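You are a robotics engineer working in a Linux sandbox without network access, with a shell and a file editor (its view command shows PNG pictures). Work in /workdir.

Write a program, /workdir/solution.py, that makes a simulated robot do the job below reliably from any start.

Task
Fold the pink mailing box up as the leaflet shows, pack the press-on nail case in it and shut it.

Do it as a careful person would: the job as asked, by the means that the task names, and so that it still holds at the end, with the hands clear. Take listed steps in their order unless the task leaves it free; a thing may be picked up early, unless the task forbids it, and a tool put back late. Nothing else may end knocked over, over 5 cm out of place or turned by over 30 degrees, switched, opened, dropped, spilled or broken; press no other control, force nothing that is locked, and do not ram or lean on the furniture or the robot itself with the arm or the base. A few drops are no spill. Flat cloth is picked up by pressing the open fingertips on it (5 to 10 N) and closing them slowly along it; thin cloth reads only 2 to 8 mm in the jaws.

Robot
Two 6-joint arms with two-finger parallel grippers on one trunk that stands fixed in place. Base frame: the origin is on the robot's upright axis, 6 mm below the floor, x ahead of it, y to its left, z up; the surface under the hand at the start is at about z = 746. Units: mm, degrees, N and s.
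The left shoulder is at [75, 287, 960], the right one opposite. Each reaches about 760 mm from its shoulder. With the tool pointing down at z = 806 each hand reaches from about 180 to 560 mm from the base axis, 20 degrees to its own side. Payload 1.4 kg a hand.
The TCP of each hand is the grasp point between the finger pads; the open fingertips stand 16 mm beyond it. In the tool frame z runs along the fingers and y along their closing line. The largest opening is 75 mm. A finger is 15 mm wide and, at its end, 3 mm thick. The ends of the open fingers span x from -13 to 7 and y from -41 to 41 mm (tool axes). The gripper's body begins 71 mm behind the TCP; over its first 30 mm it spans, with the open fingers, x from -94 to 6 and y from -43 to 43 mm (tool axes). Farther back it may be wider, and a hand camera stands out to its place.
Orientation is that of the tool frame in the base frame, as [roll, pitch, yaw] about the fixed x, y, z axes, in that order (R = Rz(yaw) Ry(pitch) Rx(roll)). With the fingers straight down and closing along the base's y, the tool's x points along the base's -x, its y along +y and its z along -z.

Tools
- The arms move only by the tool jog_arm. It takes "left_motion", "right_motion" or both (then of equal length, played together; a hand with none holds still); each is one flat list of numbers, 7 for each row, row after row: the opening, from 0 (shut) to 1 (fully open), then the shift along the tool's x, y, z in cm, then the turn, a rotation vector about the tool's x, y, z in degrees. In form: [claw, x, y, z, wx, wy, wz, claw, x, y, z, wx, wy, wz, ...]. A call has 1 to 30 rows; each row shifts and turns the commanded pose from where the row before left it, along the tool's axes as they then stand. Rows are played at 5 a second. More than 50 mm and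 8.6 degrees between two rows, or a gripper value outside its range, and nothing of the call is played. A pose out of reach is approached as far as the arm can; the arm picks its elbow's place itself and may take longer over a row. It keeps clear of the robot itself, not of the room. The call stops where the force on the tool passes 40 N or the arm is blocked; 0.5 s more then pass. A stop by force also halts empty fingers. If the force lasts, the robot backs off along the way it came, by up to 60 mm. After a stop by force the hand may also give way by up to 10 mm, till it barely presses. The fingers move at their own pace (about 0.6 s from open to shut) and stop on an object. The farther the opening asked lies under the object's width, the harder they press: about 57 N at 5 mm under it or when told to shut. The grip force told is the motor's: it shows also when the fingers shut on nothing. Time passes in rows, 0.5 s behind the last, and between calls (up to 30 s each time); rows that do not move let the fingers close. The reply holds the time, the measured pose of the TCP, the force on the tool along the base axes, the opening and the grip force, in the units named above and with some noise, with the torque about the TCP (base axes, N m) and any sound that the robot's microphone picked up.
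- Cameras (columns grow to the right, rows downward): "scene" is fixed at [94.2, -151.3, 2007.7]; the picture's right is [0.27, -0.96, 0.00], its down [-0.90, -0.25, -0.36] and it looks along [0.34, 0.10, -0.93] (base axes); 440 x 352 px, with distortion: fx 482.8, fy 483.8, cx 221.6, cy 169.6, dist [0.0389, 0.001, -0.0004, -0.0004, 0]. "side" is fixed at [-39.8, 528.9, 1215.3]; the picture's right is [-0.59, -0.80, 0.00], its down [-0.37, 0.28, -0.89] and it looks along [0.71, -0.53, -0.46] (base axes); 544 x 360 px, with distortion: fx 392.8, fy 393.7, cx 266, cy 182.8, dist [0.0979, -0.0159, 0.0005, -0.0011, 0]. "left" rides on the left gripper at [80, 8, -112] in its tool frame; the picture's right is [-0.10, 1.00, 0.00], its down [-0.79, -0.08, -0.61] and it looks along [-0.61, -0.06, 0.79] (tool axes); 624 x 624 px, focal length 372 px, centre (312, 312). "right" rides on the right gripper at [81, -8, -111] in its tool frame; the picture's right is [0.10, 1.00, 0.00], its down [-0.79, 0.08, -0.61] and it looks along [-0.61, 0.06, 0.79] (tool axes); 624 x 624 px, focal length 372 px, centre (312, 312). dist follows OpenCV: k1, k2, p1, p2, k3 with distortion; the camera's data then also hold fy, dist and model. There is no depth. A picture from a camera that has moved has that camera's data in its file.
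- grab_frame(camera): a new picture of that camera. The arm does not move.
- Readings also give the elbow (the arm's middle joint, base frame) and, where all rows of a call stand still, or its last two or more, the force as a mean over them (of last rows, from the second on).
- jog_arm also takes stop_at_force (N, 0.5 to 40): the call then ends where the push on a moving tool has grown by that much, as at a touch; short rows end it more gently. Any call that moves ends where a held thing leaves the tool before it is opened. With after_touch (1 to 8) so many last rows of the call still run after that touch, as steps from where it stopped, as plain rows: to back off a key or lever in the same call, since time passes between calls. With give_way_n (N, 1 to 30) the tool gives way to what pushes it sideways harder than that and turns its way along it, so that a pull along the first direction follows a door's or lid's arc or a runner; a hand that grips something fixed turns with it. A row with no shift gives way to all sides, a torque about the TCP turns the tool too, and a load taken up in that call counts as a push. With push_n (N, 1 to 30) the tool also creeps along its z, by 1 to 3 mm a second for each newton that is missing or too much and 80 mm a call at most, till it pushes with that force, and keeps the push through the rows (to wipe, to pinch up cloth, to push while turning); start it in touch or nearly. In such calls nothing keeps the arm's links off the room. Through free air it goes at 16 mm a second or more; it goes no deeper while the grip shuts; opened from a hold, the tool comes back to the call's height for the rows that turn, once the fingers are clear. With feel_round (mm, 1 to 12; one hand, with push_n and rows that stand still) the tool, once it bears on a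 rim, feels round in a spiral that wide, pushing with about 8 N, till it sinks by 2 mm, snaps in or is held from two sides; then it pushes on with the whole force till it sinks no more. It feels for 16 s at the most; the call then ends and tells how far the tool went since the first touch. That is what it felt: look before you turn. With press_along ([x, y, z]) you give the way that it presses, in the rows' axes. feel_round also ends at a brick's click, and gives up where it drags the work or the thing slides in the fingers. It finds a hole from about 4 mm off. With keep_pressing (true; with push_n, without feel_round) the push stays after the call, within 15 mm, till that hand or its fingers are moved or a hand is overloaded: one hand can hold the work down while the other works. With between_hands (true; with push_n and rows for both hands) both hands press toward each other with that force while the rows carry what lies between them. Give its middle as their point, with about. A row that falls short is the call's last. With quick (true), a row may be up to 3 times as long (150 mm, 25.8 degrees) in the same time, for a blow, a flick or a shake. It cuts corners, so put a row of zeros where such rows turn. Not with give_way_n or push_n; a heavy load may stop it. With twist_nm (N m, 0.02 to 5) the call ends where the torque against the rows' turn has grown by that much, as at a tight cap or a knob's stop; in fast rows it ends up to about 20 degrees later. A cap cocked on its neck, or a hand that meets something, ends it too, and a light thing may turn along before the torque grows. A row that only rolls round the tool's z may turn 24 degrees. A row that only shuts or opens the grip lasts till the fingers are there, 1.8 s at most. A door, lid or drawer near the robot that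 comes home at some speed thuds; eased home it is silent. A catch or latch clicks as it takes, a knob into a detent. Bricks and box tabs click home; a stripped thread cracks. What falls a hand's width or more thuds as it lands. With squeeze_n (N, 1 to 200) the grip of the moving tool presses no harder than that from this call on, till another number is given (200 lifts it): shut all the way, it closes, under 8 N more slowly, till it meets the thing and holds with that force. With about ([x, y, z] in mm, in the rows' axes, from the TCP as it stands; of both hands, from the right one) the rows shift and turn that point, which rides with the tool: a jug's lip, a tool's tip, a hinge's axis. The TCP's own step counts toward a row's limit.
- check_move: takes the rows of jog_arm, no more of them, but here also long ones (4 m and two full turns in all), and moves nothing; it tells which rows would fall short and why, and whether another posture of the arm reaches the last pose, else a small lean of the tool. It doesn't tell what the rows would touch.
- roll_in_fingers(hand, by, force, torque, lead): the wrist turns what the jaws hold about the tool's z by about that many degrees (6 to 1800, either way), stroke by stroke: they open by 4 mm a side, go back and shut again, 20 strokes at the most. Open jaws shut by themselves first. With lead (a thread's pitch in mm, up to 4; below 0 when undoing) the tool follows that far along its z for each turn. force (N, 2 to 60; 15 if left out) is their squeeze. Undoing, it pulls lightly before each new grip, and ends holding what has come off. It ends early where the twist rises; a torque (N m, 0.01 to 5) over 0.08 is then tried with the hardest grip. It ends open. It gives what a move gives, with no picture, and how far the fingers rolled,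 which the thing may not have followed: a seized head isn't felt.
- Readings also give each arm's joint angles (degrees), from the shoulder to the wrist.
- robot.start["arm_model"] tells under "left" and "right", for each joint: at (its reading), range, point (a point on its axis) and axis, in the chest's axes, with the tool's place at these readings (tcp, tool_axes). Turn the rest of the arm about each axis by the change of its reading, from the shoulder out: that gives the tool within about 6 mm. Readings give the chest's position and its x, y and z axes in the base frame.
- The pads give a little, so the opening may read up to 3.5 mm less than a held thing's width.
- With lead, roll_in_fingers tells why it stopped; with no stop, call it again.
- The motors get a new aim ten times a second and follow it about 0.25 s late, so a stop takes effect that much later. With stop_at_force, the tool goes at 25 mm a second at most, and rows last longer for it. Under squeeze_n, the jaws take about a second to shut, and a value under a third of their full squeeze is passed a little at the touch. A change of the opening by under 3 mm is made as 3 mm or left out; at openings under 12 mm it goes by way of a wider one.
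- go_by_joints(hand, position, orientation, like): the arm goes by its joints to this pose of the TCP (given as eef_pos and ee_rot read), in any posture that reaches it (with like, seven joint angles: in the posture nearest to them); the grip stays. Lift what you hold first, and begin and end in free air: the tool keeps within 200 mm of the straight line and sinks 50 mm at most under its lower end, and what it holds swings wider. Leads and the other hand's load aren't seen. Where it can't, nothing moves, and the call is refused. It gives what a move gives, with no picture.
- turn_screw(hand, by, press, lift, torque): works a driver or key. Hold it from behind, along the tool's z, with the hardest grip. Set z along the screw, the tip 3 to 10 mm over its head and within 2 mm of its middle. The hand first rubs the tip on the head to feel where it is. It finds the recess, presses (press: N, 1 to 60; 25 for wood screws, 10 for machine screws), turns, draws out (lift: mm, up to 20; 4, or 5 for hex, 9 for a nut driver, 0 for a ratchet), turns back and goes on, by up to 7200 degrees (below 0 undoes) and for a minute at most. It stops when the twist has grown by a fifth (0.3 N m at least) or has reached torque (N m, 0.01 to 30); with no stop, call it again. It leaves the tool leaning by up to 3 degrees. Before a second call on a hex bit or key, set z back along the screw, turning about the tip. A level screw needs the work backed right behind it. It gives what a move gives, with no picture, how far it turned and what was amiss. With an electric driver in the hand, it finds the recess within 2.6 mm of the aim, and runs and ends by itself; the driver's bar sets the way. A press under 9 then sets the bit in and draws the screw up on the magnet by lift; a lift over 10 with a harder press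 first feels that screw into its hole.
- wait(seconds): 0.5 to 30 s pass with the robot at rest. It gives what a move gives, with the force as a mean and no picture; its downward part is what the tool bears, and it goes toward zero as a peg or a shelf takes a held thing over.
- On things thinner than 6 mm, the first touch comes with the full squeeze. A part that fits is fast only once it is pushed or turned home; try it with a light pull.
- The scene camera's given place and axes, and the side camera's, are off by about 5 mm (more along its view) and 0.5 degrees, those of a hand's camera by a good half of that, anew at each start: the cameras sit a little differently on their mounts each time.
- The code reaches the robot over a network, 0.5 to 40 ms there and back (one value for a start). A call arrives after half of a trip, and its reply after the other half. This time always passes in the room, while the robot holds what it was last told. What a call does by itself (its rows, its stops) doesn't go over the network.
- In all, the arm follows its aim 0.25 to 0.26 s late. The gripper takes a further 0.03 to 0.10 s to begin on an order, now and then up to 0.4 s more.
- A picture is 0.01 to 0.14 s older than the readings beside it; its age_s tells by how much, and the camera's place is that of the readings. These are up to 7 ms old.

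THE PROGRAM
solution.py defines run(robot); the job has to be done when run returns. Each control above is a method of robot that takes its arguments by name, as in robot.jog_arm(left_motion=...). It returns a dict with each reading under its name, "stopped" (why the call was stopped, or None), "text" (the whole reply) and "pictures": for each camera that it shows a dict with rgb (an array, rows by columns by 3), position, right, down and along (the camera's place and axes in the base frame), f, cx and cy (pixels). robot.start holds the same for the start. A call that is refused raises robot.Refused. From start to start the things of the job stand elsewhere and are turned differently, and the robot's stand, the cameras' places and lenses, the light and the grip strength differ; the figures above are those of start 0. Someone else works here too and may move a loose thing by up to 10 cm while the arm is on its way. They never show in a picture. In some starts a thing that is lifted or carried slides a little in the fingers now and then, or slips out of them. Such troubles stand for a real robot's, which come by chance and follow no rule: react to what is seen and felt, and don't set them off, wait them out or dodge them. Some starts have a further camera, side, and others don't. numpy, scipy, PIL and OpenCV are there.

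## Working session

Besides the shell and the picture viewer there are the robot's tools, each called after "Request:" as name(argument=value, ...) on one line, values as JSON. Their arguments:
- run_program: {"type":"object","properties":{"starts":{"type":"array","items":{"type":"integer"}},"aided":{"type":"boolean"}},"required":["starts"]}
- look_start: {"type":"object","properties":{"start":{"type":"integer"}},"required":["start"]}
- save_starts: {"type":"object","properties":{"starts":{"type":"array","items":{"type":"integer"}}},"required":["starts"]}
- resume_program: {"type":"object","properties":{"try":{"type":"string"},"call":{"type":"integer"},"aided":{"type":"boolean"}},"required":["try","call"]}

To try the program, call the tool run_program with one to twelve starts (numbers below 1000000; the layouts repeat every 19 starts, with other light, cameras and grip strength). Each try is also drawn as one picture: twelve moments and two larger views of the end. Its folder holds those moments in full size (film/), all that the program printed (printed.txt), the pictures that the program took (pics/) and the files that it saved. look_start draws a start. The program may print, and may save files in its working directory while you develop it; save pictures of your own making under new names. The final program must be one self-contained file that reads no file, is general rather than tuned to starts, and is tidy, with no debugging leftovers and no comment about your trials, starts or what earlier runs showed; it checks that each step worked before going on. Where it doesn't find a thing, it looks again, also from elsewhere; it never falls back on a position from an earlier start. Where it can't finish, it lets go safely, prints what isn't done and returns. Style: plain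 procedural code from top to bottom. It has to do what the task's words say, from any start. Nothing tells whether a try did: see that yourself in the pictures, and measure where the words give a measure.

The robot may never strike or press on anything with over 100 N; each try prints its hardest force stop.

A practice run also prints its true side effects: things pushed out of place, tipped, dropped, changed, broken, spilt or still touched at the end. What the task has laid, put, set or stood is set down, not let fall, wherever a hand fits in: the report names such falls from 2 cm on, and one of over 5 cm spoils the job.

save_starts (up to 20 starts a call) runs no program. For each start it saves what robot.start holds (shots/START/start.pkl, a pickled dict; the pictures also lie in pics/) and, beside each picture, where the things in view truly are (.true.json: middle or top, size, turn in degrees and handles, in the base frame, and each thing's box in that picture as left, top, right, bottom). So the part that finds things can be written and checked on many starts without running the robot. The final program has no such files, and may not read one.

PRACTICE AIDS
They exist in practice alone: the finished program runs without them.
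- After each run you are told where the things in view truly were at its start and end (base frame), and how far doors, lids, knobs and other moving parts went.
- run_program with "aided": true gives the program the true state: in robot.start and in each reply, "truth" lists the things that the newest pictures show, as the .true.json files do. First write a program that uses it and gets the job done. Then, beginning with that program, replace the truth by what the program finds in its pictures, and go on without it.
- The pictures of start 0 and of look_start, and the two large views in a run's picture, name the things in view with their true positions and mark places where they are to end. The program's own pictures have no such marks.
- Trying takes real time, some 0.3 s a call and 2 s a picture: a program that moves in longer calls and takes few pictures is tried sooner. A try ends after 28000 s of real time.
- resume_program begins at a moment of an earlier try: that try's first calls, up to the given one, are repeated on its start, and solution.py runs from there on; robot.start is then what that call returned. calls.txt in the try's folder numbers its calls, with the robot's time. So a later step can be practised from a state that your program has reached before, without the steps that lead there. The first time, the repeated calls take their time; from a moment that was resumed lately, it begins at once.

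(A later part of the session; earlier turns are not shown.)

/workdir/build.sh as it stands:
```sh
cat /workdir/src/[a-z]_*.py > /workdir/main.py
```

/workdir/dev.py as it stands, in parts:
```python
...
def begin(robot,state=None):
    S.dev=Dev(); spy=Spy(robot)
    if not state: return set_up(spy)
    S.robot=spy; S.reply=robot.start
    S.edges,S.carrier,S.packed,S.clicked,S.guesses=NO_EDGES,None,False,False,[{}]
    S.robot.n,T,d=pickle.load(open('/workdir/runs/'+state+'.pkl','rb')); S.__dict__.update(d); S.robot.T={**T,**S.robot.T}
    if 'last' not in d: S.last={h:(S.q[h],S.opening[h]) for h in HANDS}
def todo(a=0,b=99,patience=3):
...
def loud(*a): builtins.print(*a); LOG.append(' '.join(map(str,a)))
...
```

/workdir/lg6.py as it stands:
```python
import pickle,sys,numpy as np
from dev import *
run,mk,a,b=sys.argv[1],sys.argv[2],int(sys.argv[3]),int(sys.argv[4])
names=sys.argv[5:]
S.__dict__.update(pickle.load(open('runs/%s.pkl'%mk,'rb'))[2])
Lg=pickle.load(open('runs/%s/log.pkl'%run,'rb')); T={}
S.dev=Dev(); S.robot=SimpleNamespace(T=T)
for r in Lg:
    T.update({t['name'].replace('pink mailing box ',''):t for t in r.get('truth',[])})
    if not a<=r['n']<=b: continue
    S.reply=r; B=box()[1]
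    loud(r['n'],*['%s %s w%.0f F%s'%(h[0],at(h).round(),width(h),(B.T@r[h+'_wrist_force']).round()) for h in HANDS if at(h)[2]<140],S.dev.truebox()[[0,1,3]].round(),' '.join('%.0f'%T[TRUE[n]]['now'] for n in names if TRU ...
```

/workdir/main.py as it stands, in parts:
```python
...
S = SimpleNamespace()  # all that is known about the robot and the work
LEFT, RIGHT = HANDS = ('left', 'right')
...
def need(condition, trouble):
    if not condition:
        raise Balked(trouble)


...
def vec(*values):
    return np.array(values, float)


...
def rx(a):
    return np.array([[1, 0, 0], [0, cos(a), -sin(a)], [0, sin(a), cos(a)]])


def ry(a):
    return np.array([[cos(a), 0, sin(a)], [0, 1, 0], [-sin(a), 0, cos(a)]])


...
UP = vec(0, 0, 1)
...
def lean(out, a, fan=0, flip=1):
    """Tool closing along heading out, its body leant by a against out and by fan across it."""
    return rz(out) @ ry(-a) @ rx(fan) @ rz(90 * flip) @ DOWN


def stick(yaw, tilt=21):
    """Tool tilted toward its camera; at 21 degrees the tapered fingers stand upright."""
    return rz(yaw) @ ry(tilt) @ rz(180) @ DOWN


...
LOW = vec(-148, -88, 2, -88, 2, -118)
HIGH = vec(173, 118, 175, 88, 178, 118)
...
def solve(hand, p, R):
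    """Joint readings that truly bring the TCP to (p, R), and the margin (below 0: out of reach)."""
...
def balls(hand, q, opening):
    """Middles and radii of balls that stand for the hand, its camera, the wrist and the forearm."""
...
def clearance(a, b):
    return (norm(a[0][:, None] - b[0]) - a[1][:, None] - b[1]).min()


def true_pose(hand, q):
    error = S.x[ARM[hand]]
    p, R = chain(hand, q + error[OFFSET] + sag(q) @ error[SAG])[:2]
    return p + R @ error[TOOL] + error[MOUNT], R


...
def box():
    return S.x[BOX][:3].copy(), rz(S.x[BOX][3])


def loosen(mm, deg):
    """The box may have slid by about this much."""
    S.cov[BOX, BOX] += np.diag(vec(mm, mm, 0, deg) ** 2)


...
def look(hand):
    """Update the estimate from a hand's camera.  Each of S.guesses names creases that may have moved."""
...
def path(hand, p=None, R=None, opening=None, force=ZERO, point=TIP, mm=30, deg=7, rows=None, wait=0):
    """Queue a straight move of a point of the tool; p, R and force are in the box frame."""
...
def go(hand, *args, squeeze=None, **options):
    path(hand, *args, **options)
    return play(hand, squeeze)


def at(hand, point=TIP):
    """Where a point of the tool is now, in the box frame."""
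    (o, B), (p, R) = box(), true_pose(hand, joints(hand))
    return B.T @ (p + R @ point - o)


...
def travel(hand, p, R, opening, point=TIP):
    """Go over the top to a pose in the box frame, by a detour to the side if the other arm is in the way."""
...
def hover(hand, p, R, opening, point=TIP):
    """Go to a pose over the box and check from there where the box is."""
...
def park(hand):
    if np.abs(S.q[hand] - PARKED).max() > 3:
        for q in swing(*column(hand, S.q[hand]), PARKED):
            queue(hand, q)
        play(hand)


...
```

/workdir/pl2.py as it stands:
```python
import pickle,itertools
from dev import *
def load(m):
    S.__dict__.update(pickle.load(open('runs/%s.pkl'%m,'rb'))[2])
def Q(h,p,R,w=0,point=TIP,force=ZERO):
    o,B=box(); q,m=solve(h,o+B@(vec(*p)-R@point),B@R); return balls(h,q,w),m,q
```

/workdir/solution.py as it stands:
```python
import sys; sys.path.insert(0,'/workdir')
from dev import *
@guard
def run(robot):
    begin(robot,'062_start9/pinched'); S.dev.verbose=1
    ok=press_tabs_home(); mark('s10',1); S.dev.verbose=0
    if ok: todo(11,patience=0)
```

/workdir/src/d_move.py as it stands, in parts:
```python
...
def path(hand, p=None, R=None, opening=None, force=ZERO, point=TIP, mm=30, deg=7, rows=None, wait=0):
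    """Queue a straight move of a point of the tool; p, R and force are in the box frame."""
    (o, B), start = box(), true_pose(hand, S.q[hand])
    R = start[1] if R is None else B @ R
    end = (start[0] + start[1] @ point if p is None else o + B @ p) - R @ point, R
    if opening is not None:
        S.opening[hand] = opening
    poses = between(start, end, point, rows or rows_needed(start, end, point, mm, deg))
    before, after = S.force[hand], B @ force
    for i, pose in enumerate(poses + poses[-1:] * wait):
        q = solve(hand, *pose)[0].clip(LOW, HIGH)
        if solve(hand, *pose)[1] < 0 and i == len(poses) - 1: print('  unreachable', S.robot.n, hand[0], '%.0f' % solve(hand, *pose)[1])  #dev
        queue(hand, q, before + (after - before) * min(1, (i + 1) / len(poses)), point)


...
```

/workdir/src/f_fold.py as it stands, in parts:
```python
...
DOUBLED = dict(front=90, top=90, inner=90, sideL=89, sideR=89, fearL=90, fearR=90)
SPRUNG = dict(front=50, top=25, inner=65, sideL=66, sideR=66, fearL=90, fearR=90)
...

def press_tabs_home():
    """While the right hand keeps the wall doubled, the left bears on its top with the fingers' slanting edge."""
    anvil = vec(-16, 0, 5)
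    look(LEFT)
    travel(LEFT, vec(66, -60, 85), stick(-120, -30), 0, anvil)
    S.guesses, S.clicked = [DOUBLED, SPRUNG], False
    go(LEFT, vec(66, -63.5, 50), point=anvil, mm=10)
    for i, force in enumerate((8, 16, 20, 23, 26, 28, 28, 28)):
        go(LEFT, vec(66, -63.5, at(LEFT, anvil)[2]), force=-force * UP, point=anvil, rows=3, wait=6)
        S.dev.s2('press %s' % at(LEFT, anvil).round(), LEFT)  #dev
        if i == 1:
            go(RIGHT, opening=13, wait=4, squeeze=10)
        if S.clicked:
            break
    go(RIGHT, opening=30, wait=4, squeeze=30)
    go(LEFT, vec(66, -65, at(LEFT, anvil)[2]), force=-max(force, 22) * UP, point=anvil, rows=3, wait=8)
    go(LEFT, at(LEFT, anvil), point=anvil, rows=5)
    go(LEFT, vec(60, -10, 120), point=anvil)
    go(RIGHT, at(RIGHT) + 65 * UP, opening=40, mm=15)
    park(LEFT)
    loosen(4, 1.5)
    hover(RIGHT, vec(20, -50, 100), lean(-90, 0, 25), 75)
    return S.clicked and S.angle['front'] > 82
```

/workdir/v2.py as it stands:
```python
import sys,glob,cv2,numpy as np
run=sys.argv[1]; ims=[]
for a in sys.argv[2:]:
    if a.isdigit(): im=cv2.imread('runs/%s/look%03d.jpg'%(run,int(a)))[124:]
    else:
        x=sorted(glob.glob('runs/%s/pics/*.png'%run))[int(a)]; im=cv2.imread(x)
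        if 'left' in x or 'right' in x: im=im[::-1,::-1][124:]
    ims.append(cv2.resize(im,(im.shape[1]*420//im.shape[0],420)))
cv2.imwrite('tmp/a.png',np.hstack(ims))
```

```bash
cd /workdir && grep -l -i "click" runs/*/printed.txt; for r in $(grep -l -i "click" runs/*/printed.txt); do echo == $r; grep -i -B7 -A4 "click" $r | cut -c1-150 | head -24; done | tail -90
```

```text
runs/046_start9/printed.txt
== runs/046_start9/printed.txt
  unreachable 259 l -4
[ 64. -56.  49.] w0 F [  0.   0. -12.] | 91 60 119 | s 88 89 e 90 90 [398.  55.  17.]
  unreachable 260 l -4
[ 65. -57.  48.] w0 F [  0.   0. -18.] | 91 60 119 | s 88 89 e 90 90 [398.  55.  17.]
  unreachable 261 l -4
[ 65. -56.  46.] w0 F [  0.   0. -24.] | 90 61 118 | s 88 89 e 90 90 [398.  55.  17.]
  unreachable 262 l -4
  SOUND 263 heard click, click
[ 64. -54.  42.] w0 F [  0.   0. -28.] | 90 80 100 | s 89 89 e 90 90 [398.  55.  17.]
  unreachable 263 l -3
[ 63. -53.  41.] w0 F [  0.   0. -28.] | 90 80 100 | s 89 89 e 90 90 [398.  55.  17.]
MARK press 264
```

```bash
cd /workdir && for r in 045 046 047; do echo == $r; cat runs/${r}_start9/solution.py | cut -c1-220 | tail -n +3; cat runs/${r}_start9/printed.txt | grep -v unreach | cut -c1-150 | head -22; done
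```

```text
== 045
def run(robot):
    begin(robot,'044_start9/drop')
    R=lean(0,1,-32,-1); IN=lambda w:vec(6,-w/2*np.sign(R[0,1]),16)
    X=-45; W=lambda a:lean(-90,a,20,1); T=lambda w:vec(6,w/2*np.sign(W(0)[1,1]),16)
    def s3(t): s2('%s %s'%(t,at(RIGHT,T(width(RIGHT)))[1:].round()))
    go(LEFT,at(LEFT,IN(width(LEFT))),R,None,PIN*.9,IN(width(LEFT)),rows=3)
    go(RIGHT,vec(X,-44,22),W(-14),44,force=vec(0,0,-11),rows=4,wait=2,point=T(44),squeeze=15); s3('down')
    go(RIGHT,vec(X,-47,12),W(-8),30,force=vec(0,-1,-8),rows=4,wait=2,point=T(30),squeeze=15); s3('down')
    go(RIGHT,vec(X,-63,10),W(-6),opening=0,rows=3,wait=6,squeeze=40); s3('pinch')
    go(LEFT,at(LEFT),opening=70,rows=2,wait=2); go(LEFT,at(LEFT)+vec(10,35,70)); s3('left')
    go(RIGHT,vec(X,-65.7,10),W(0),opening=0,rows=3,wait=6,squeeze=60); s3('pinch'); mark('pinch')
    P=rx(-10)@ry(10)@stick(135,14)
    travel(LEFT,vec(70,-64,90),P,0); look(LEFT,[dict(front=90,top=55,inner=120,sideL=88,sideR=88,fearL=90,fearR=90)]); S.dev.state(); mark('above')
    go(LEFT,vec(68,-63.5,50),mm=10,point=vec(6,0,16))
    for F in (8,16,22,28,28):
        go(LEFT,vec(68,-63.5,at(LEFT,vec(6,0,16))[2]),force=-F*UP,rows=2,wait=8,point=vec(6,0,16)); s2(str(at(LEFT,vec(6,0,16)).round()),LEFT)
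        if at(LEFT)[2]<30: return
    mark('press')
    for q in (30,15,8):
        go(RIGHT,opening=0,squeeze=q,wait=8); s3(q)
    picture('left')
    go(RIGHT,opening=20,wait=5); s3('open')
    go(LEFT,at(LEFT)+30*UP,rows=4); s3('off')
    save()
down [-35.  11.] w45 F [  0.   0. -11.] | 90 14 121 | s 84 92 e 90 90 [400.  52.  15.]
down [-41.   5.] w32 F [ 0. -1. -8.] | 90 18 124 | s 85 92 e 90 90 [401.  50.  16.]
pinch [-55.   3.] w16 F [0. 0. 0.] | 90 44 124 | s 87 92 e 90 90 [400.  50.  16.]
left [-57.   4.] w13 F [0. 0. 0.] | 91 51 123 | s 87 89 e 90 90 [399.  50.  16.]
pinch [-53.  13.] w12 F [0. 0. 0.] | 91 53 122 | s 87 89 e 90 90 [402.  57.  16.]
MARK pinch 243
  ! 244 left  ['row 11 (row 11: the arm would meet the other arm; short by 4.0 mm and 1.0 degrees)']
  look 246 l 0.72 29 [ 0.2 -0.1  0.  -0.  -0.   0. ]
#246 [402.  57. 736.  16.] est [ 1. -8. -7. -1.] front=91(0) top=54(0) inner=122(37) back=4(0) sideL=87(73) fearL=90(79) bearL=75(76) sideR=89(63) fea
MARK above 246
[ 70. -65.  52.] w0 F [ 0.  0. -8.] | 91 55 122 | s 88 89 e 90 90 [401.  56.  16.]
[ 68. -62.  40.] w0 F [  0.   0. -16.] | 91 57 122 | s 88 89 e 90 90 [396.  59.  17.]
[ 66. -60.  37.] w0 F [  0.   0. -22.] | 91 57 122 | s 88 89 e 90 90 [396.  59.  17.]
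[ 65. -58.  31.] w0 F [  0.   0. -28.] | 91 57 122 | s 88 89 e 90 90 [396.  58.  17.]
[ 65. -59.  31.] w0 F [  0.   0. -28.] | 91 58 122 | s 88 89 e 90 90 [396.  58.  17.]
MARK press 252
30 [-56.   5.] w8 F [0. 0. 0.] | 91 58 121 | s 88 89 e 90 90 [397.  58.  17.]
15 [-56.   5.] w9 F [0. 0. 0.] | 91 59 120 | s 88 89 e 90 90 [397.  58.  17.]
8 [-57.   4.] w9 F [0. 0. 0.] | 91 59 120 | s 88 89 e 90 90 [397.  57.  17.]
open [-51.   4.] w20 F [0. 0. 0.] | 90 55 116 | s 88 88 e 90 90 [397.  57.  17.]
off [-51.   4.] w20 F [0. 0. 0.] | 90 50 115 | s 87 87 e 90 90 [395.  54.  20.]
== 046
def run(robot):
    begin(robot,'045_start9/press')
    S.angle.update(front=90,top=58,inner=120,sideL=88,sideR=88,fearL=90,fearR=90)
    P=rx(-5)@ry(8)@stick(130,2)
    go(LEFT,vec(66,-60,75),P,rows=5); loosen(5,2); print(look(LEFT)); S.dev.state()
    go(RIGHT,opening=0,squeeze=8,wait=3)
    go(LEFT,vec(68,-61.5,50),mm=10); picture('left')
    for F in (6,12,18,24,28,28):
        go(LEFT,vec(68,-61.5,at(LEFT)[2]),force=-F*UP,rows=2,wait=8); s2(str(at(LEFT).round()),LEFT)
    mark('press')
    picture('left')
    go(RIGHT,opening=14,wait=8); s2('open')
    go(RIGHT,opening=24,wait=8); s2('open')
    go(LEFT,at(LEFT)+30*UP,rows=4); s2('off')
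    save()
  ! 253 left  ["row 4 (row 4: the arm can't take that pose from this posture; short by 11.0 mm and 0.0 degrees)"]
  look 255 l 0.93 37 [-4.2 -1.4 -0.1 -0.   0.   1.1]
True
#255 [397.  57. 732.  17.] est [ 2. -9. -3. -1.] front=91(90) top=58(58) inner=122(120) sideL=88(88) fearL=90(90) bearL=75(76) sideR=89(89) fearR=90(9
[ 64. -57.  49.] w0 F [ 0.  0. -6.] | 91 60 119 | s 88 89 e 90 90 [398.  55.  17.]
[ 64. -56.  49.] w0 F [  0.   0. -12.] | 91 60 119 | s 88 89 e 90 90 [398.  55.  17.]
[ 65. -57.  48.] w0 F [  0.   0. -18.] | 91 60 119 | s 88 89 e 90 90 [398.  55.  17.]
[ 65. -56.  46.] w0 F [  0.   0. -24.] | 90 61 118 | s 88 89 e 90 90 [398.  55.  17.]
  SOUND 263 heard click, click
[ 64. -54.  42.] w0 F [  0.   0. -28.] | 90 80 100 | s 89 89 e 90 90 [398.  55.  17.]
[ 63. -53.  41.] w0 F [  0.   0. -28.] | 90 80 100 | s 89 89 e 90 90 [398.  55.  17.]
MARK press 264
open w14 F [0. 0. 0.] | 90 90 90 | s 89 89 e 90 90 [398.  55.  17.]
open w24 F [0. 0. 0.] | 90 91 89 | s 89 89 e 90 90 [398.  55.  17.]
off w24 F [0. 0. 0.] | 89 90 89 | s 89 89 e 90 90 [398.  55.  17.]
== 047
def run(robot):
    begin(robot,'045_start9/pinch')
    X=-45; W=lambda a:lean(-90,a,20,1)
    def s3(t): s2('%s %s gf%.0f'%(t,at(RIGHT)[1:].round(),S.reply['right_gripper_force']))
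    park(LEFT)
    go(RIGHT,at(RIGHT)-8*UP,rows=3,wait=1); s3('down')
    for q,F in ((60,12),(60,24),(25,24),(15,24)):
        go(RIGHT,at(RIGHT),force=-F*UP,rows=3,wait=12,squeeze=q); s3((q,F))
    for k in range(2):
        go(RIGHT,at(RIGHT),opening=15,rows=2,wait=3); s3('ease')
        go(RIGHT,at(RIGHT)+8*UP,rows=2,wait=3); s3('lift')
        go(RIGHT,opening=0,wait=5,squeeze=40); s3('shut')
        go(RIGHT,at(RIGHT),force=-10*UP,rows=4,wait=1)
        go(RIGHT,at(RIGHT),force=-26*UP,rows=4,wait=12); s3('push')
    save()
down [-51.  13.] gf56 w12 F [0. 0. 0.] | 91 54 122 | s 87 89 e 90 90 [402.  64.  16.]
(60, 12) [-54.   5.] gf56 w8 F [  0.   0. -12.] | 91 58 121 | s 88 89 e 90 90 [399.  63.  15.]
(60, 24) [-56.   1.] gf56 w8 F [  0.   0. -24.] | 91 59 121 | s 88 89 e 90 90 [399.  63.  15.]
(25, 24) [-57.   1.] gf24 w9 F [  0.   0. -24.] | 91 59 120 | s 88 89 e 90 90 [399.  63.  15.]
(15, 24) [-57.   1.] gf17 w9 F [  0.   0. -24.] | 91 59 120 | s 88 89 e 90 90 [399.  63.  15.]
ease [-56.   6.] gf0 w15 F [0. 0. 0.] | 91 59 120 | s 88 89 e 90 90 [399.  62.  15.]
lift [-58.  13.] gf2 w15 F [0. 0. 0.] | 90 54 117 | s 87 87 e 90 90 [399.  57.  16.]
shut [-57.  15.] gf40 w8 F [0. 0. 0.] | 91 58 121 | s 88 88 e 90 90 [398.  60.  16.]
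push [-65.   2.] gf40 w8 F [  0.   0. -26.] | 91 59 120 | s 88 88 e 90 90 [394.  56.  16.]
ease [-64.   5.] gf0 w15 F [0. 0. 0.] | 91 59 120 | s 88 88 e 90 90 [394.  56.  16.]
lift [-63.  14.] gf2 w14 F [0. 0. 0.] | 90 52 120 | s 87 87 e 90 90 [395.  51.  16.]
shut [-63.  14.] gf39 w8 F [0. 0. 0.] | 91 58 121 | s 88 88 e 90 90 [395.  54.  16.]
push [-70.   3.] gf39 w8 F [  0.   0. -26.] | 91 59 120 | s 88 88 e 90 90 [390.  49.  16.]
```

```bash
cd /workdir && python - <<'E'
s=open('src/f_fold.py').read()
a=s.index("    for i, force in enumerate((8, 16, 20"); b=s.index("    go(LEFT, at(LEFT, anvil), point=anvil, rows=5)")
s=s[:a]+'''    bear(8)
    for force in (20, 24, 27, 28):
        bear(force)
        for opening in (13, 0):  # eased, the tabs sink to the floor; pinched, they slide to their slots
            if not S.clicked:
                go(RIGHT, opening=opening, wait=5, squeeze=force)
                S.dev.s2('  pinch')  #dev
        if S.clicked:
            break
    go(RIGHT, opening=30, wait=4, squeeze=30)
    bear(24)
'''+s[b:]
s=s.replace('''    anvil = vec(-16, 0, 5)
    look(LEFT)
''','''    anvil = vec(-16, 0, 5)

    def bear(force):
        go(LEFT, vec(66, -63.5, at(LEFT, anvil)[2]), force=-force * UP, point=anvil, rows=3, wait=3)
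        S.dev.s2('press %s' % at(LEFT, anvil).round(), LEFT)  #dev

    look(LEFT)
''')
open('src/f_fold.py','w').write(s)
E
sh build.sh
```

```text
(no output)
```

Request:
resume_program(try="062_start9", call=245, aided=true)

```text
start 9: the program ran to its end; ended at 533 s after 31 calls; force stops 0; side effects: none; picture: runs/064_start9/film.png
truly, at the start (base frame, mm): pink mailing box middle [426.0, -8.0, 732.0], turned 30.0 degrees; press-on nail case middle [610.0, -260.0, 741.0], turned 13.0 degrees; pink mailing box inside top [425.0, -6.0, 733.0], turned 30.0 degrees; pink mailing box lid middle [337.0, 145.0, 732.0], turned to 0.0 degrees (shut 90.0, open 0.0); pink mailing box back wall middle [380.0, 71.0, 732.0], turned to -0.0 degrees (shut 90.0, open 0.0); pink mailing box left lid wing middle [251.0, 98.0, 732.0], turned to 0.0 degrees (shut 90.0, open 0.0); pink mailing box left back ear middle [287.0, 16.0, 732.0], turned to 0.0 degrees (shut 90.0, open 0.0); pink mailing box lid flap middle [297.0, 215.0, 732.0], turned to 0.0 degrees (shut 90.0, open 0.0); pink mailing box left side middle [332.0, -62.0, 732.0], turned to 0.0 degrees (shut 90.0, open 0.0); pink mailing box right lid wing middle [421.0, 196.0, 732.0], turned to 0.0 degrees (shut 90.0, open 0.0); pink mailing box right back ear middle [474.0, 124.0, 732.0], turned to 0.0 degrees (shut 90.0, open 0.0); pink mailing box right side middle [519.0, 47.0, 732.0], turned to 0.0 degrees (shut 90.0, open 0.0); pink mailing box front wall middle [471.0, -86.0, 732.0], turned to -0.0 degrees (shut 90.0, open 0.0); pink mailing box left front ear middle [379.0, -142.0, 732.0], turned to -0.0 degrees (shut 90.0, open 0.0); pink mailing box wall top middle [484.0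, -108.0, 732.0], turned to -0.0 degrees (shut 90.0, open 0.0); pink mailing box right front ear middle [566.0, -34.0, 732.0], turned to -0.0 degrees (shut 90.0, open 0.0)
truly, at the end (base frame, mm): pink mailing box middle [398.0, 26.0, 732.0], turned 16.0 degrees; press-on nail case middle [610.0, -260.0, 741.0], turned 13.0 degrees; pink mailing box inside top [398.0, 27.0, 733.0], turned 16.0 degrees; pink mailing box inner wall middle [419.0, -45.0, 779.0], turned to 71.8 degrees (shut 90.0, open 0.0); pink mailing box wall top middle [424.0, -65.0, 770.0], turned to 39.5 degrees (shut 90.0, open 0.0); pink mailing box front wall middle [421.0, -53.0, 749.0], turned to 53.5 degrees (shut 90.0, open 0.0); pink mailing box right front ear middle [478.0, -21.0, 758.0], turned to 86.1 degrees (shut 90.0, open 0.0); pink mailing box left front ear middle [356.0, -57.0, 758.0], turned to 86.0 degrees (shut 90.0, open 0.0); pink mailing box right side middle [485.0, 51.0, 753.0], turned to 80.1 degrees (shut 90.0, open 0.0); pink mailing box left side middle [311.0, 1.0, 753.0], turned to 80.1 degrees (shut 90.0, open 0.0); pink mailing box right back ear middle [444.0, 106.0, 757.0], turned to 93.1 degrees (shut 90.0, open 0.0); pink mailing box left back ear middle [317.0, 69.0, 757.0], turned to 94.3 degrees (shut 90.0, open 0.0); pink mailing box back wall middle [373.0, 113.0, 732.0], turned to -0.4 degrees (shut 90.0, open 0.0); pink mailing box lid middle [349.0, 195.0, 732.0], turned to 0.3 degrees (shut 90.0, open 0.0); pink mailing box right lid wing middle [443.0, 225.0, 732.0], turned to 0.5 degrees (shut 90.0, open 0.0); pink mailing box left lid wing middle [254.0, 170.0, 732.0], turned to 0.5 degrees (shut 90.0, open 0.0)
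truly, parts that move: pink mailing box lid turns from 90 (shut) to 0 (open) degrees: 0 at the start, -0.1 to 0.3 on the way, 0.3 at the end; pink mailing box back wall turns from 90 (shut) to 0 (open) degrees: -0 at the start, -0.5 to 0.7 on the way, -0.4 at the end; pink mailing box left lid wing turns from 90 (shut) to 0 (open) degrees: 0 at the start, 0 to 0.5 on the way, 0.5 at the end; pink mailing box left back ear turns from 90 (shut) to 0 (open) degrees: 0 at the start, 0 to 94.6 on the way, 94.3 at the end; pink mailing box lid flap turns from 90 (shut) to 0 (open) degrees: 0 at the start, 0 to 0 on the way, 0 at the end; pink mailing box left side turns from 90 (shut) to 0 (open) degrees: 0 at the start, 0 to 88.4 on the way, 80.1 at the end; pink mailing box right lid wing turns from 90 (shut) to 0 (open) degrees: 0 at the start, 0 to 0.5 on the way, 0.5 at the end; pink mailing box right back ear turns from 90 (shut) to 0 (open) degrees: 0 at the start, 0 to 93.3 on the way, 93.1 at the end
MARK s10 #276 [398.  26. 730.  16.] est [ 4.  2.  1. -1.] front=54(53) top=40(33) inner=72(73) sideL=80(66) fearL=86(90) bearL=94(93) sideR=80(78) fearR=86(95) bearR=93(96)
```

```bash
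cd /workdir && cat runs/064*/dev.txt | cut -c1-200
```

```text
  look 246 l 0.87 116 [ 0.9  0.2 -0.1  0.1 -0.1 -0.8]
  press [ 65. -63.  46.] w0 F [ 0.  0. -8.] | 91 59 120 | s 88 90 e 90 90 [401.  48.  14.]
  press [ 63. -61.  42.] w0 F [  0.   0. -20.] | 91 70 110 | s 88 90 e 90 90 [401.  48.  14.]
    pinch w13 F [0. 0. 0.] | 90 71 107 | s 88 88 e 90 90 [401.  47.  15.]
    pinch w8 F [0. 0. 0.] | 90 71 109 | s 88 88 e 90 90 [401.  47.  14.]
  press [ 62. -61.  40.] w0 F [  0.   0. -24.] | 90 71 109 | s 88 88 e 90 90 [401.  47.  14.]
    pinch w13 F [0. 0. 0.] | 90 70 108 | s 88 88 e 90 90 [401.  47.  14.]
    pinch w9 F [0. 0. 0.] | 90 72 109 | s 88 88 e 90 90 [401.  47.  14.]
  press [ 60. -59.  34.] w0 F [  0.   0. -27.] | 90 72 109 | s 88 88 e 90 90 [401.  47.  14.]
    pinch w13 F [0. 0. 0.] | 90 72 107 | s 88 88 e 90 90 [401.  47.  14.]
    pinch w8 F [0. 0. 0.] | 90 71 109 | s 88 88 e 90 90 [401.  47.  14.]
  press [ 60. -59.  34.] w0 F [  0.   0. -28.] | 90 71 109 | s 88 88 e 90 90 [401.  47.  14.]
    pinch w13 F [0. 0. 0.] | 90 74 105 | s 88 88 e 90 90 [401.  47.  14.]
    pinch w9 F [0. 0. 0.] | 90 74 107 | s 88 88 e 90 90 [401.  47.  14.]
  press [ 61. -62.  37.] w0 F [  0.   0. -24.] | 90 74 105 | s 88 88 e 90 90 [402.  47.  14.]
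  stop 271 stopped in row 1 (right hand): the held thing left the tool; the commanded pose is now the measured one
  look 274 r 0.77 157 [ -3.  -17.2  -1.   -0.3   0.1   1.5]
  look 276 r 0.85 116 [ 1.4 -0.3  0.3 -0.  -0.1  0. ]
MARK s10 #276 [398.  26. 730.  16.] est [ 4.  2.  1. -1.] front=54(53) top=40(33) inner=72(73) sideL=80(66) fearL=86(90) bearL=94(93) sideR=80(78) fearR=86(95) bearR=93(96)
```

```bash
cd /workdir && cat > t10.py <<'E'
from pl2 import *
load('062_start9/pinched')
b=balls(RIGHT,S.q[RIGHT],9)
for dx in (0,25):
  S.x[36]+=dx
  b=Q(RIGHT,(-48,-65,10),lean(-90,0,25),9)[0]
  loud('box',S.x[BOX])
  for yaw in (-140,-120,-60,-40,40,60,120,140):
    s=''
    for ly,lx in ((5,0),(5,8),(12,0),(12,8),(20,0),(20,-8),(20,8)):
        a,m,q=Q(LEFT,(64,-61,47),rx(-ly)@ry(lx)@stick(yaw,0),14); s+=' (%d,%d) %3.0f/%3.0f'%(ly,lx,m,clearance(a,b))
    loud(yaw,s)
E
python t10.py
```

```text
box [403.   43.3 731.9  14.4]
-140  (5,0)  15/  5 (5,8)   2/ 12 (12,0)  25/-12 (12,8)  12/ -3 (20,0)  37/-29 (20,-8)  37/-25 (20,8)  22/-14
-120  (5,0)  18/ 12 (5,8)   9/ 25 (12,0)  19/ 14 (12,8)  19/ 26 (20,0)  20/  1 (20,-8)  17/ -7 (20,8)  24/ 16
-60  (5,0) -46/ -9 (5,8) -43/  2 (12,0) -44/-16 (12,8) -41/ -1 (20,0) -43/ -8 (20,-8) -47/ -2 (20,8) -39/  1
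-40  (5,0) -57/  2 (5,8) -60/  5 (12,0) -58/  4 (12,8) -61/  1 (20,0) -59/ -7 (20,-8) -55/ -9 (20,8) -63/  0
40  (5,0)  16/-12 (5,8)   5/  5 (12,0)  26/ -9 (12,8)  17/  2 (20,0)  26/-14 (20,-8)  29/-25 (20,8)  22/ -1
60  (5,0)   9/  8 (5,8)  -3/ 15 (12,0)  21/  4 (12,8)   9/ 19 (20,0)  35/  2 (20,-8)  46/-16 (20,8)  23/ 10
120  (5,0)  -5/ 24 (5,8) -17/ 17 (12,0)   7/ 34 (12,8)  -6/ 31 (20,0)  20/ 26 (20,-8)  32/ 19 (20,8)   7/ 36
140  (5,0)  -5/ 21 (5,8) -17/ 30 (12,0)   6/ 34 (12,8)  -6/ 45 (20,0)  19/ 42 (20,-8)  32/ 34 (20,8)   6/ 51
box [428.   43.3 731.9  14.4]
-140  (5,0)   4/  2 (5,8)  -9/ -9 (12,0)  14/-15 (12,8)   0/ -6 (20,0)  25/-31 (20,-8)  39/-27 (20,8)  11/-16
-120  (5,0)  11/ 12 (5,8)  -2/ 22 (12,0)  21/ 13 (12,8)   8/ 26 (20,0)  22/ -2 (20,-8)  18/-10 (20,8)  18/ 13
-60  (5,0) -44/ -9 (5,8) -41/  2 (12,0) -43/-16 (12,8) -39/ -2 (20,0) -42/ -8 (20,-8) -45/ -2 (20,8) -38/  1
-40  (5,0) -58/  2 (5,8) -61/  5 (12,0) -60/  4 (12,8) -63/  1 (20,0) -60/ -7 (20,-8) -57/ -9 (20,8) -65/  0
40  (5,0)   6/-13 (5,8)  -6/ -2 (12,0)  18/ -9 (12,8)   6/  2 (20,0)  24/-14 (20,-8)  27/-25 (20,8)  19/ -2
60  (5,0)  -1/ -0 (5,8) -13/ -2 (12,0)  11/  4 (12,8)  -1/ 16 (20,0)  24/  2 (20,-8)  36/-16 (20,8)  12/ 10
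120  (5,0) -15/ 12 (5,8) -27/ -2 (12,0)  -4/ 25 (12,8) -16/ 10 (20,0)   9/ 25 (20,-8)  22/ 18 (20,8)  -4/ 26
140  (5,0) -16/ 26 (5,8) -28/ 10 (12,0)  -4/ 40 (12,8) -17/ 23 (20,0)   8/ 41 (20,-8)  21/ 34 (20,8)  -6/ 39
```

```bash
cd /workdir && python - <<'E'
s=open('src/f_fold.py').read()
a=s.index("def press_tabs_home")
s=s[:a]+'''def press_tabs_home():
    """While the right hand keeps the wall doubled, the left fingertips bear on its inner top edge."""
    def bear(force):
        go(LEFT, vec(62, -61, at(LEFT)[2]), force=-force * UP, rows=3, wait=3)
        S.dev.s2('press %s' % at(LEFT).round(), LEFT)  #dev
        need(at(LEFT)[2] > 22, 'the fingers have missed the front wall')

    look(LEFT)
    travel(LEFT, vec(62, -61, 80), rx(-12) @ ry(4) @ stick(-120, 0), 18)
    S.guesses, S.clicked = [DOUBLED, SPRUNG], False
    go(LEFT, vec(62, -61, 50), mm=10)
    bear(8)
    for force in (20, 24, 27, 28):
        bear(force)
        for opening in (13, 0):  # eased, the tabs sink to the floor; pinched, they slide to their slots
            if not S.clicked:
                go(RIGHT, opening=opening, wait=5, squeeze=force - 8)
                S.dev.s2('  pinch')  #dev
        if S.clicked:
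            break
    go(RIGHT, opening=30, wait=4, squeeze=30)
    bear(24)
    path(LEFT, at(LEFT), rows=5)
    go(LEFT, vec(60, -10, 120))
    go(RIGHT, at(RIGHT) + 65 * UP, opening=40, mm=15)
    park(LEFT)
    loosen(4, 1.5)
    hover(RIGHT, vec(20, -50, 100), lean(-90, 0, 25), 75)
    return S.clicked and S.angle['front'] > 82
'''
open('src/f_fold.py','w').write(s)
E
sh build.sh
```

```text
(no output)
```

Request:
resume_program(try="062_start9", call=245, aided=true)

```text
start 9: the program ran to its end; ended at 506 s after 13 calls; force stops 0; side effects: none; picture: runs/065_start9/film.png
truly, at the start (base frame, mm): pink mailing box middle [426.0, -8.0, 732.0], turned 30.0 degrees; press-on nail case middle [610.0, -260.0, 741.0], turned 13.0 degrees; pink mailing box inside top [425.0, -6.0, 733.0], turned 30.0 degrees; pink mailing box lid middle [337.0, 145.0, 732.0], turned to 0.0 degrees (shut 90.0, open 0.0); pink mailing box back wall middle [380.0, 71.0, 732.0], turned to -0.0 degrees (shut 90.0, open 0.0); pink mailing box left lid wing middle [251.0, 98.0, 732.0], turned to 0.0 degrees (shut 90.0, open 0.0); pink mailing box left back ear middle [287.0, 16.0, 732.0], turned to 0.0 degrees (shut 90.0, open 0.0); pink mailing box lid flap middle [297.0, 215.0, 732.0], turned to 0.0 degrees (shut 90.0, open 0.0); pink mailing box left side middle [332.0, -62.0, 732.0], turned to 0.0 degrees (shut 90.0, open 0.0); pink mailing box right lid wing middle [421.0, 196.0, 732.0], turned to 0.0 degrees (shut 90.0, open 0.0); pink mailing box right back ear middle [474.0, 124.0, 732.0], turned to 0.0 degrees (shut 90.0, open 0.0); pink mailing box right side middle [519.0, 47.0, 732.0], turned to 0.0 degrees (shut 90.0, open 0.0);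 pink mailing box front wall middle [471.0, -86.0, 732.0], turned to -0.0 degrees (shut 90.0, open 0.0); pink mailing box left front ear middle [379.0, -142.0, 732.0], turned to -0.0 degrees (shut 90.0, open 0.0); pink mailing box wall top middle [484.0, -108.0, 732.0], turned to -0.0 degrees (shut 90.0, open 0.0); pink mailing box right front ear middle [566.0, -34.0, 732.0], turned to -0.0 degrees (shut 90.0, open 0.0)
truly, at the end (base frame, mm): pink mailing box middle [401.0, 48.0, 732.0], turned 15.0 degrees; press-on nail case middle [610.0, -260.0, 741.0], turned 13.0 degrees; pink mailing box inside top [400.0, 50.0, 733.0], turned 15.0 degrees; pink mailing box left front ear middle [359.0, -31.0, 754.0], turned to 89.5 degrees (shut 90.0, open 0.0); pink mailing box wall top middle [417.0, -16.0, 775.0], turned to 82.6 degrees (shut 90.0, open 0.0); pink mailing box inner wall middle [416.0, -12.0, 755.0], turned to 96.3 degrees (shut 90.0, open 0.0); pink mailing box front wall middle [418.0, -19.0, 753.0], turned to 89.4 degrees (shut 90.0, open 0.0); pink mailing box left side middle [317.0, 26.0, 753.0], turned to 88.8 degrees (shut 90.0, open 0.0); pink mailing box right side middle [485.0, 70.0, 753.0], turned to 88.8 degrees (shut 90.0, open 0.0); pink mailing box right front ear middle [475.0, -1.0, 754.0], turned to 89.5 degrees (shut 90.0, open 0.0); pink mailing box right back ear middle [445.0, 126.0, 754.0], turned to 93.3 degrees (shut 90.0, open 0.0); pink mailing box left back ear middle [324.0, 94.0, 754.0], turned to 94.5 degrees (shut 90.0, open 0.0); pink mailing box back wall middle [378.0, 136.0, 732.0], turned to 0.0 degrees (shut 90.0, open 0.0); pink mailing box right lid wing middle [451.0, 246.0, 732.0], turned to 0.0 degrees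 (shut 90.0, open 0.0); pink mailing box lid middle [357.0, 219.0, 732.0], turned to -0.0 degrees (shut 90.0, open 0.0); pink mailing box left lid wing middle [261.0, 197.0, 732.0], turned to 0.2 degrees (shut 90.0, open 0.0)
truly, parts that move: pink mailing box lid turns from 90 (shut) to 0 (open) degrees: 0 at the start, 0 to 0 on the way, -0 at the end; pink mailing box back wall turns from 90 (shut) to 0 (open) degrees: -0 at the start, -0.1 to 0.7 on the way, 0 at the end; pink mailing box left lid wing turns from 90 (shut) to 0 (open) degrees: 0 at the start, 0 to 0.2 on the way, 0.2 at the end; pink mailing box left back ear turns from 90 (shut) to 0 (open) degrees: 0 at the start, 0 to 94.6 on the way, 94.5 at the end; pink mailing box lid flap turns from 90 (shut) to 0 (open) degrees: 0 at the start, 0 to 0 on the way, 0 at the end; pink mailing box left side turns from 90 (shut) to 0 (open) degrees: 0 at the start, 0 to 88.8 on the way, 88.8 at the end; pink mailing box right lid wing turns from 90 (shut) to 0 (open) degrees: 0 at the start, 0 to 0 on the way, 0 at the end; pink mailing box right back ear turns from 90 (shut) to 0 (open) degrees: 0 at the start, 0 to 93.3 on the way, 93.3 at the end
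, in run
    ok=press_tabs_home(); mark('s10',1); S.dev.verbose=0
  File "/workdir/main.py", line 1196, in press_tabs_home
    go(RIGHT, at(RIGHT) + 65 * UP, opening=40, mm=15)
    ~~^^^^^^^^^^^^^^^^^^^^^^^^^^^^^^^^^^^^^^^^^^^^^^^
  File "/workdir/main.py", line 715, in go
    return play(hand, squeeze)
  File "/workdir/main.py", line 683, in play
    raise Balked(f'{hand} hand, {trouble}')
main.Balked: right hand, row 5 (row 5: the arm would meet the other arm; short by 3.0 mm and 0.0 degrees)
```

```bash
cd /workdir && cat runs/065*/dev.txt | cut -c1-200
```

```text
  look 246 l 0.87 116 [ 0.9  0.2 -0.1  0.1 -0.1 -0.8]
  press [ 61. -59.  47.] w18 F [ 0.  0. -8.] | 91 58 120 | s 88 90 e 90 90 [401.  48.  14.]
  press [ 60. -57.  43.] w17 F [  0.   0. -20.] | 91 70 110 | s 88 90 e 90 90 [401.  48.  14.]
  SOUND 252 heard click, click
    pinch w13 F [0. 0. 0.] | 90 82 97 | s 89 89 e 90 90 [401.  47.  15.]
  press [ 57. -55.  36.] w17 F [  0.   0. -24.] | 90 83 97 | s 89 89 e 90 90 [401.  47.  15.]
  stop 258 row 5 (row 5: the arm would meet the other arm; short by 3.0 mm and 0.0 degrees)
, in run
    ok=press_tabs_home(); mark('s10',1); S.dev.verbose=0
  File "/workdir/main.py", line 1196, in press_tabs_home
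    go(RIGHT, at(RIGHT) + 65 * UP, opening=40, mm=15)
    ~~^^^^^^^^^^^^^^^^^^^^^^^^^^^^^^^^^^^^^^^^^^^^^^^
  File "/workdir/main.py", line 715, in go
    return play(hand, squeeze)
  File "/workdir/main.py", line 683, in play
    raise Balked(f'{hand} hand, {trouble}')
main.Balked: right hand, row 5 (row 5: the arm would meet the other arm; short by 3.0 mm and 0.0 degrees)
```

```bash
cd /workdir && python - <<'E'
s=open('src/f_fold.py').read()
s=s.replace('''    bear(24)
    path(LEFT, at(LEFT), rows=5)
    go(LEFT, vec(60, -10, 120))
    go(RIGHT, at(RIGHT) + 65 * UP, opening=40, mm=15)
    park(LEFT)
''','''    bear(28, 10)
    path(LEFT, at(LEFT), rows=5)
    go(LEFT, vec(65, -10, 100))
    park(LEFT)
    go(RIGHT, at(RIGHT) + 65 * UP, opening=40, mm=15)
''')
s=s.replace('''    def bear(force):
        go(LEFT, vec(62, -61, at(LEFT)[2]), force=-force * UP, rows=3, wait=3)''','''    def bear(force, wait=3):
        go(LEFT, vec(62, -61, at(LEFT)[2]), force=-force * UP, rows=3, wait=wait)''')
open('src/f_fold.py','w').write(s)
E
sh build.sh
```

```text
(no output)
```

Request:
resume_program(try="062_start9", call=245, aided=true)

```text
start 9: the program ran to its end; ended at 528 s after 22 calls; force stops 0; side effects: none; picture: runs/066_start9/film.png
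truly, at the start (base frame, mm): pink mailing box middle [426.0, -8.0, 732.0], turned 30.0 degrees; press-on nail case middle [610.0, -260.0, 741.0], turned 13.0 degrees; pink mailing box inside top [425.0, -6.0, 733.0], turned 30.0 degrees; pink mailing box lid middle [337.0, 145.0, 732.0], turned to 0.0 degrees (shut 90.0, open 0.0); pink mailing box back wall middle [380.0, 71.0, 732.0], turned to -0.0 degrees (shut 90.0, open 0.0); pink mailing box left lid wing middle [251.0, 98.0, 732.0], turned to 0.0 degrees (shut 90.0, open 0.0); pink mailing box left back ear middle [287.0, 16.0, 732.0], turned to 0.0 degrees (shut 90.0, open 0.0); pink mailing box lid flap middle [297.0, 215.0, 732.0], turned to 0.0 degrees (shut 90.0, open 0.0); pink mailing box left side middle [332.0, -62.0, 732.0], turned to 0.0 degrees (shut 90.0, open 0.0); pink mailing box right lid wing middle [421.0, 196.0, 732.0], turned to 0.0 degrees (shut 90.0, open 0.0); pink mailing box right back ear middle [474.0, 124.0, 732.0], turned to 0.0 degrees (shut 90.0, open 0.0); pink mailing box right side middle [519.0, 47.0, 732.0], turned to 0.0 degrees (shut 90.0, open 0.0); pink mailing box front wall middle [471.0, -86.0, 732.0], turned to -0.0 degrees (shut 90.0, open 0.0); pink mailing box left front ear middle [379.0, -142.0, 732.0], turned to -0.0 degrees (shut 90.0, open 0.0); pink mailing box wall top middle [484.0, -108.0, 732.0], turned to -0.0 degrees (shut 90.0, open 0.0); pink mailing box right front ear middle [566.0, -34.0, 732.0], turned to -0.0 degrees (shut 90.0, open 0.0)
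truly, at the end (base frame, mm): pink mailing box middle [398.0, 29.0, 732.0], turned 15.0 degrees; press-on nail case middle [610.0, -260.0, 741.0], turned 13.0 degrees; pink mailing box inside top [398.0, 30.0, 733.0], turned 15.0 degrees; pink mailing box left side middle [315.0, 6.0, 753.0], turned to 90.1 degrees (shut 90.0, open 0.0); pink mailing box left front ear middle [358.0, -51.0, 753.0], turned to 89.6 degrees (shut 90.0, open 0.0); pink mailing box wall top middle [416.0, -35.0, 775.0], turned to 83.7 degrees (shut 90.0, open 0.0); pink mailing box inner wall middle [414.0, -31.0, 754.0], turned to 95.3 degrees (shut 90.0, open 0.0); pink mailing box left back ear middle [321.0, 74.0, 753.0], turned to 94.5 degrees (shut 90.0, open 0.0); pink mailing box front wall middle [416.0, -38.0, 753.0], turned to 89.3 degrees (shut 90.0, open 0.0); pink mailing box back wall middle [374.0, 116.0, 732.0], turned to -0.0 degrees (shut 90.0, open 0.0); pink mailing box right back ear middle [441.0, 107.0, 754.0], turned to 93.2 degrees (shut 90.0, open 0.0); pink mailing box right side middle [482.0, 52.0, 753.0], turned to 88.9 degrees (shut 90.0, open 0.0); pink mailing box left lid wing middle [256.0, 175.0, 732.0], turned to 0.2 degrees (shut 90.0, open 0.0); pink mailing box lid middle [352.0, 199.0, 732.0], turned to -0.0 degrees (shut 90.0, open 0.0); pink mailing box right lid wing middle [445.0, 227.0, 732.0], turned to 0.0 degrees (shut 90.0, open 0.0); pink mailing box lid flap middle [330.0, 277.0, 732.0], turned to 0.0 degrees (shut 90.0, open 0.0)
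truly, parts that move: pink mailing box lid turns from 90 (shut) to 0 (open) degrees: 0 at the start, 0 to 0 on the way, -0 at the end; pink mailing box back wall turns from 90 (shut) to 0 (open) degrees: -0 at the start, -0 to 0.7 on the way, -0 at the end; pink mailing box left lid wing turns from 90 (shut) to 0 (open) degrees: 0 at the start, 0 to 0.2 on the way, 0.2 at the end; pink mailing box left back ear turns from 90 (shut) to 0 (open) degrees: 0 at the start, 0 to 94.6 on the way, 94.5 at the end; pink mailing box lid flap turns from 90 (shut) to 0 (open) degrees: 0 at the start, 0 to 0 on the way, 0 at the end; pink mailing box left side turns from 90 (shut) to 0 (open) degrees: 0 at the start, 0 to 90.1 on the way, 90.1 at the end; pink mailing box right lid wing turns from 90 (shut) to 0 (open) degrees: 0 at the start, 0 to 0 on the way, 0 at the end; pink mailing box right back ear turns from 90 (shut) to 0 (open) degrees: 0 at the start, 0 to 93.3 on the way, 93.2 at the end
MARK s10 #259 [401.  50. 730.  14.] est [ 4. -4.  1.  0.] front=89(90) top=84(90) inner=95(90) sideL=89(89) fearL=90(90) bearL=94(93) sideR=89(89) fearR=90(90) bearR=93(94)
Trouble with the left wing: the box is not where it was
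```

```bash
cd /workdir && cat runs/066*/dev.txt | cut -c1-200
```

```text
  look 246 l 0.87 116 [ 0.9  0.2 -0.1  0.1 -0.1 -0.8]
  press [ 61. -59.  47.] w18 F [ 0.  0. -8.] | 91 58 120 | s 88 90 e 90 90 [401.  48.  14.]
  press [ 60. -57.  42.] w17 F [  0.   0. -20.] | 91 70 110 | s 88 90 e 90 90 [401.  48.  14.]
  SOUND 252 heard click, click
    pinch w13 F [0. 0. 0.] | 90 81 99 | s 89 89 e 90 90 [401.  48.  14.]
  press [ 57. -54.  33.] w17 F [  0.   0. -28.] | 90 85 95 | s 89 89 e 90 90 [401.  48.  14.]
  look 259 r 0.95 106 [ 1.   2.8  0.3  0.1 -0.   0.2]
MARK s10 #259 [401.  50. 730.  14.] est [ 4. -4.  1.  0.] front=89(90) top=84(90) inner=95(90) sideL=89(89) fearL=90(90) bearL=94(93) sideR=89(89) fearR=90(90) bearR=93(94)
  look 267 l 0.38 43 [-2.2 -0.1 -0.  -0.   0.   0.4]
Trouble with the left wing: the box is not where it was
  trouble #267 [398.  29. 730.  15.] est [ 12. -29.   1.  -0.] front=89(90) top=84(90) inner=95(90) sideL=90(89) fearL=90(90) bearL=94(95) sideR=89(89) fearR=90(90) bearR=93(94)
```

```bash
cd /workdir && python lg6.py 066_start9 066_start9/s10 260 267 sideL sideR; python v2.py 066_start9 262 267
```

```text
260 [401.  50.  14.] 89 89 
261 l [-89.   1.  71.] w50 F[ 0. -1.  0.] [401.  50.  14.] 89 89 
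263 l [-88.   1.  14.] w22 F[ 1. -1.  0.] [401.  50.  14.] 89 89 
264 l [-95. -48.  19.] w2 F[-1.  2.  0.] [398.  29.  15.] 90 89 
265 l [-95. -48.  19.] w50 F[-0.  2.  1.] [398.  29.  15.] 90 89 
266 l [-94. -49.  75.] w50 F[ 0. -0. -2.] [398.  29.  15.] 90 89 
```

View /workdir/tmp/a.png

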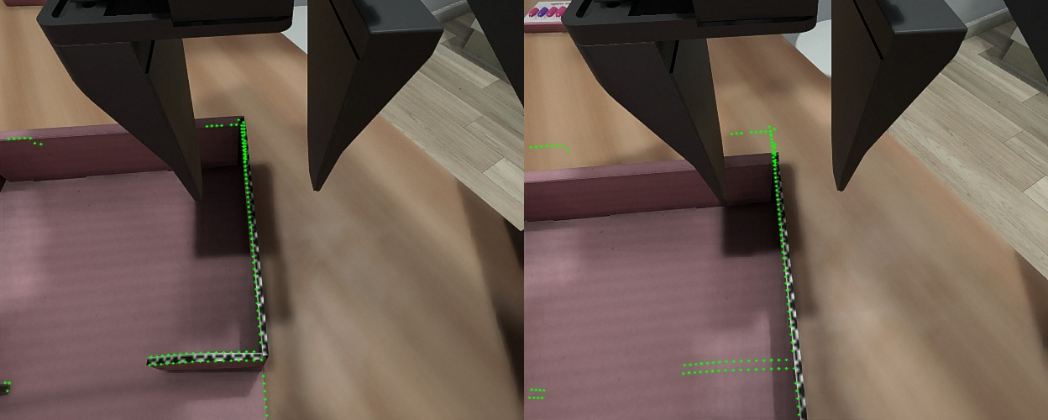

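```bash
cd /workdir && python - <<'E'
import pickle
L=pickle.load(open('/workdir/runs/066_start9/log.pkl','rb'))
for r in L:
    if r['n'] >=260: print(r['n'],r['time_s'],r['left_eef_pos'],r['left_ee_rot'],r['left_gripper_width'],r['left_gripper_force'])
print([r for r in L if r['n']==263][0]['text'][-300:])
L=pickle.load(open('/workdir/runs/057_start9/log.pkl','rb'))
for r in L:
    if 75<=r['n']<=81: print(r['n'],r['time_s'],r['right_eef_pos'],r['right_gripper_width'],r['right_gripper_force'])
E
```

```text
260 516.2 [304.4, 300.8, 1017.1] [179.9, 4.9, 179.8] 17.5 0.0
261 521.5 [317.5, 30.9, 818.6] [-176.3, -0.4, 100.1] 50.5 0.2
263 524.0 [318.1, 31.3, 761.5] [-176.3, -0.4, 100.0] 22.4 0.0
264 526.4 [323.7, -17.2, 766.6] [-176.7, -0.5, 101.6] 2.4 23.5
265 527.5 [323.9, -17.4, 766.5] [-176.7, -0.4, 101.6] 50.3 0.1
266 528.4 [325.2, -18.3, 823.1] [-176.8, 0.1, 101.6] 50.3 0.1
per_width: 75.0
right_gripper_force: 0.1
right_joint angles: [-0.1, -0.3, 0.0, 95.8, 79.9, 90.1, -0.2]
right_elbow: [79.0, -299.9, 1224.1]
left joints allow a turn about the tool's z of: [80.0, -150.0]
chest position: [0.1, -0.0, 959.7]
chest axes: [[1.0, 0.0, 0.0], [0.0, 1.0, 0.0], [0.0, 0.0, 1.0]]
75 151.1 [306.5, -299.0, 1022.0] 75.0 0.1
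76 158.2 [338.0, -64.5, 813.9] 50.0 0.1
78 163.3 [340.2, -62.6, 758.8] 2.4 24.2
79 165.6 [314.5, 18.9, 761.8] 2.4 24.0
80 166.7 [315.1, 20.2, 762.6] 49.8 0.0
81 167.7 [316.8, 21.3, 818.9] 49.8 0.0
```

```bash
cd /workdir && python - <<'E'
s=open('src/d_move.py').read()
s=s.replace('''    (o, B), start = box(), true_pose(hand, S.q[hand])
    R = start''','''    (o, B), start, still = box(), true_pose(hand, S.q[hand]), p is None and R is None
    R = start''')
s=s.replace("        q = solve(hand, *pose)[0].clip(LOW, HIGH)\n","        q = S.q[hand] if still else solve(hand, *pose)[0].clip(LOW, HIGH)\n")
open('src/d_move.py','w').write(s)
E
sh build.sh; cat > solution.py <<'E'
import sys; sys.path.insert(0,'/workdir')
from dev import *
@guard
def run(robot):
    begin(robot,'066_start9/s10'); todo(11,patience=1)
E
```

```text
(no output)
```

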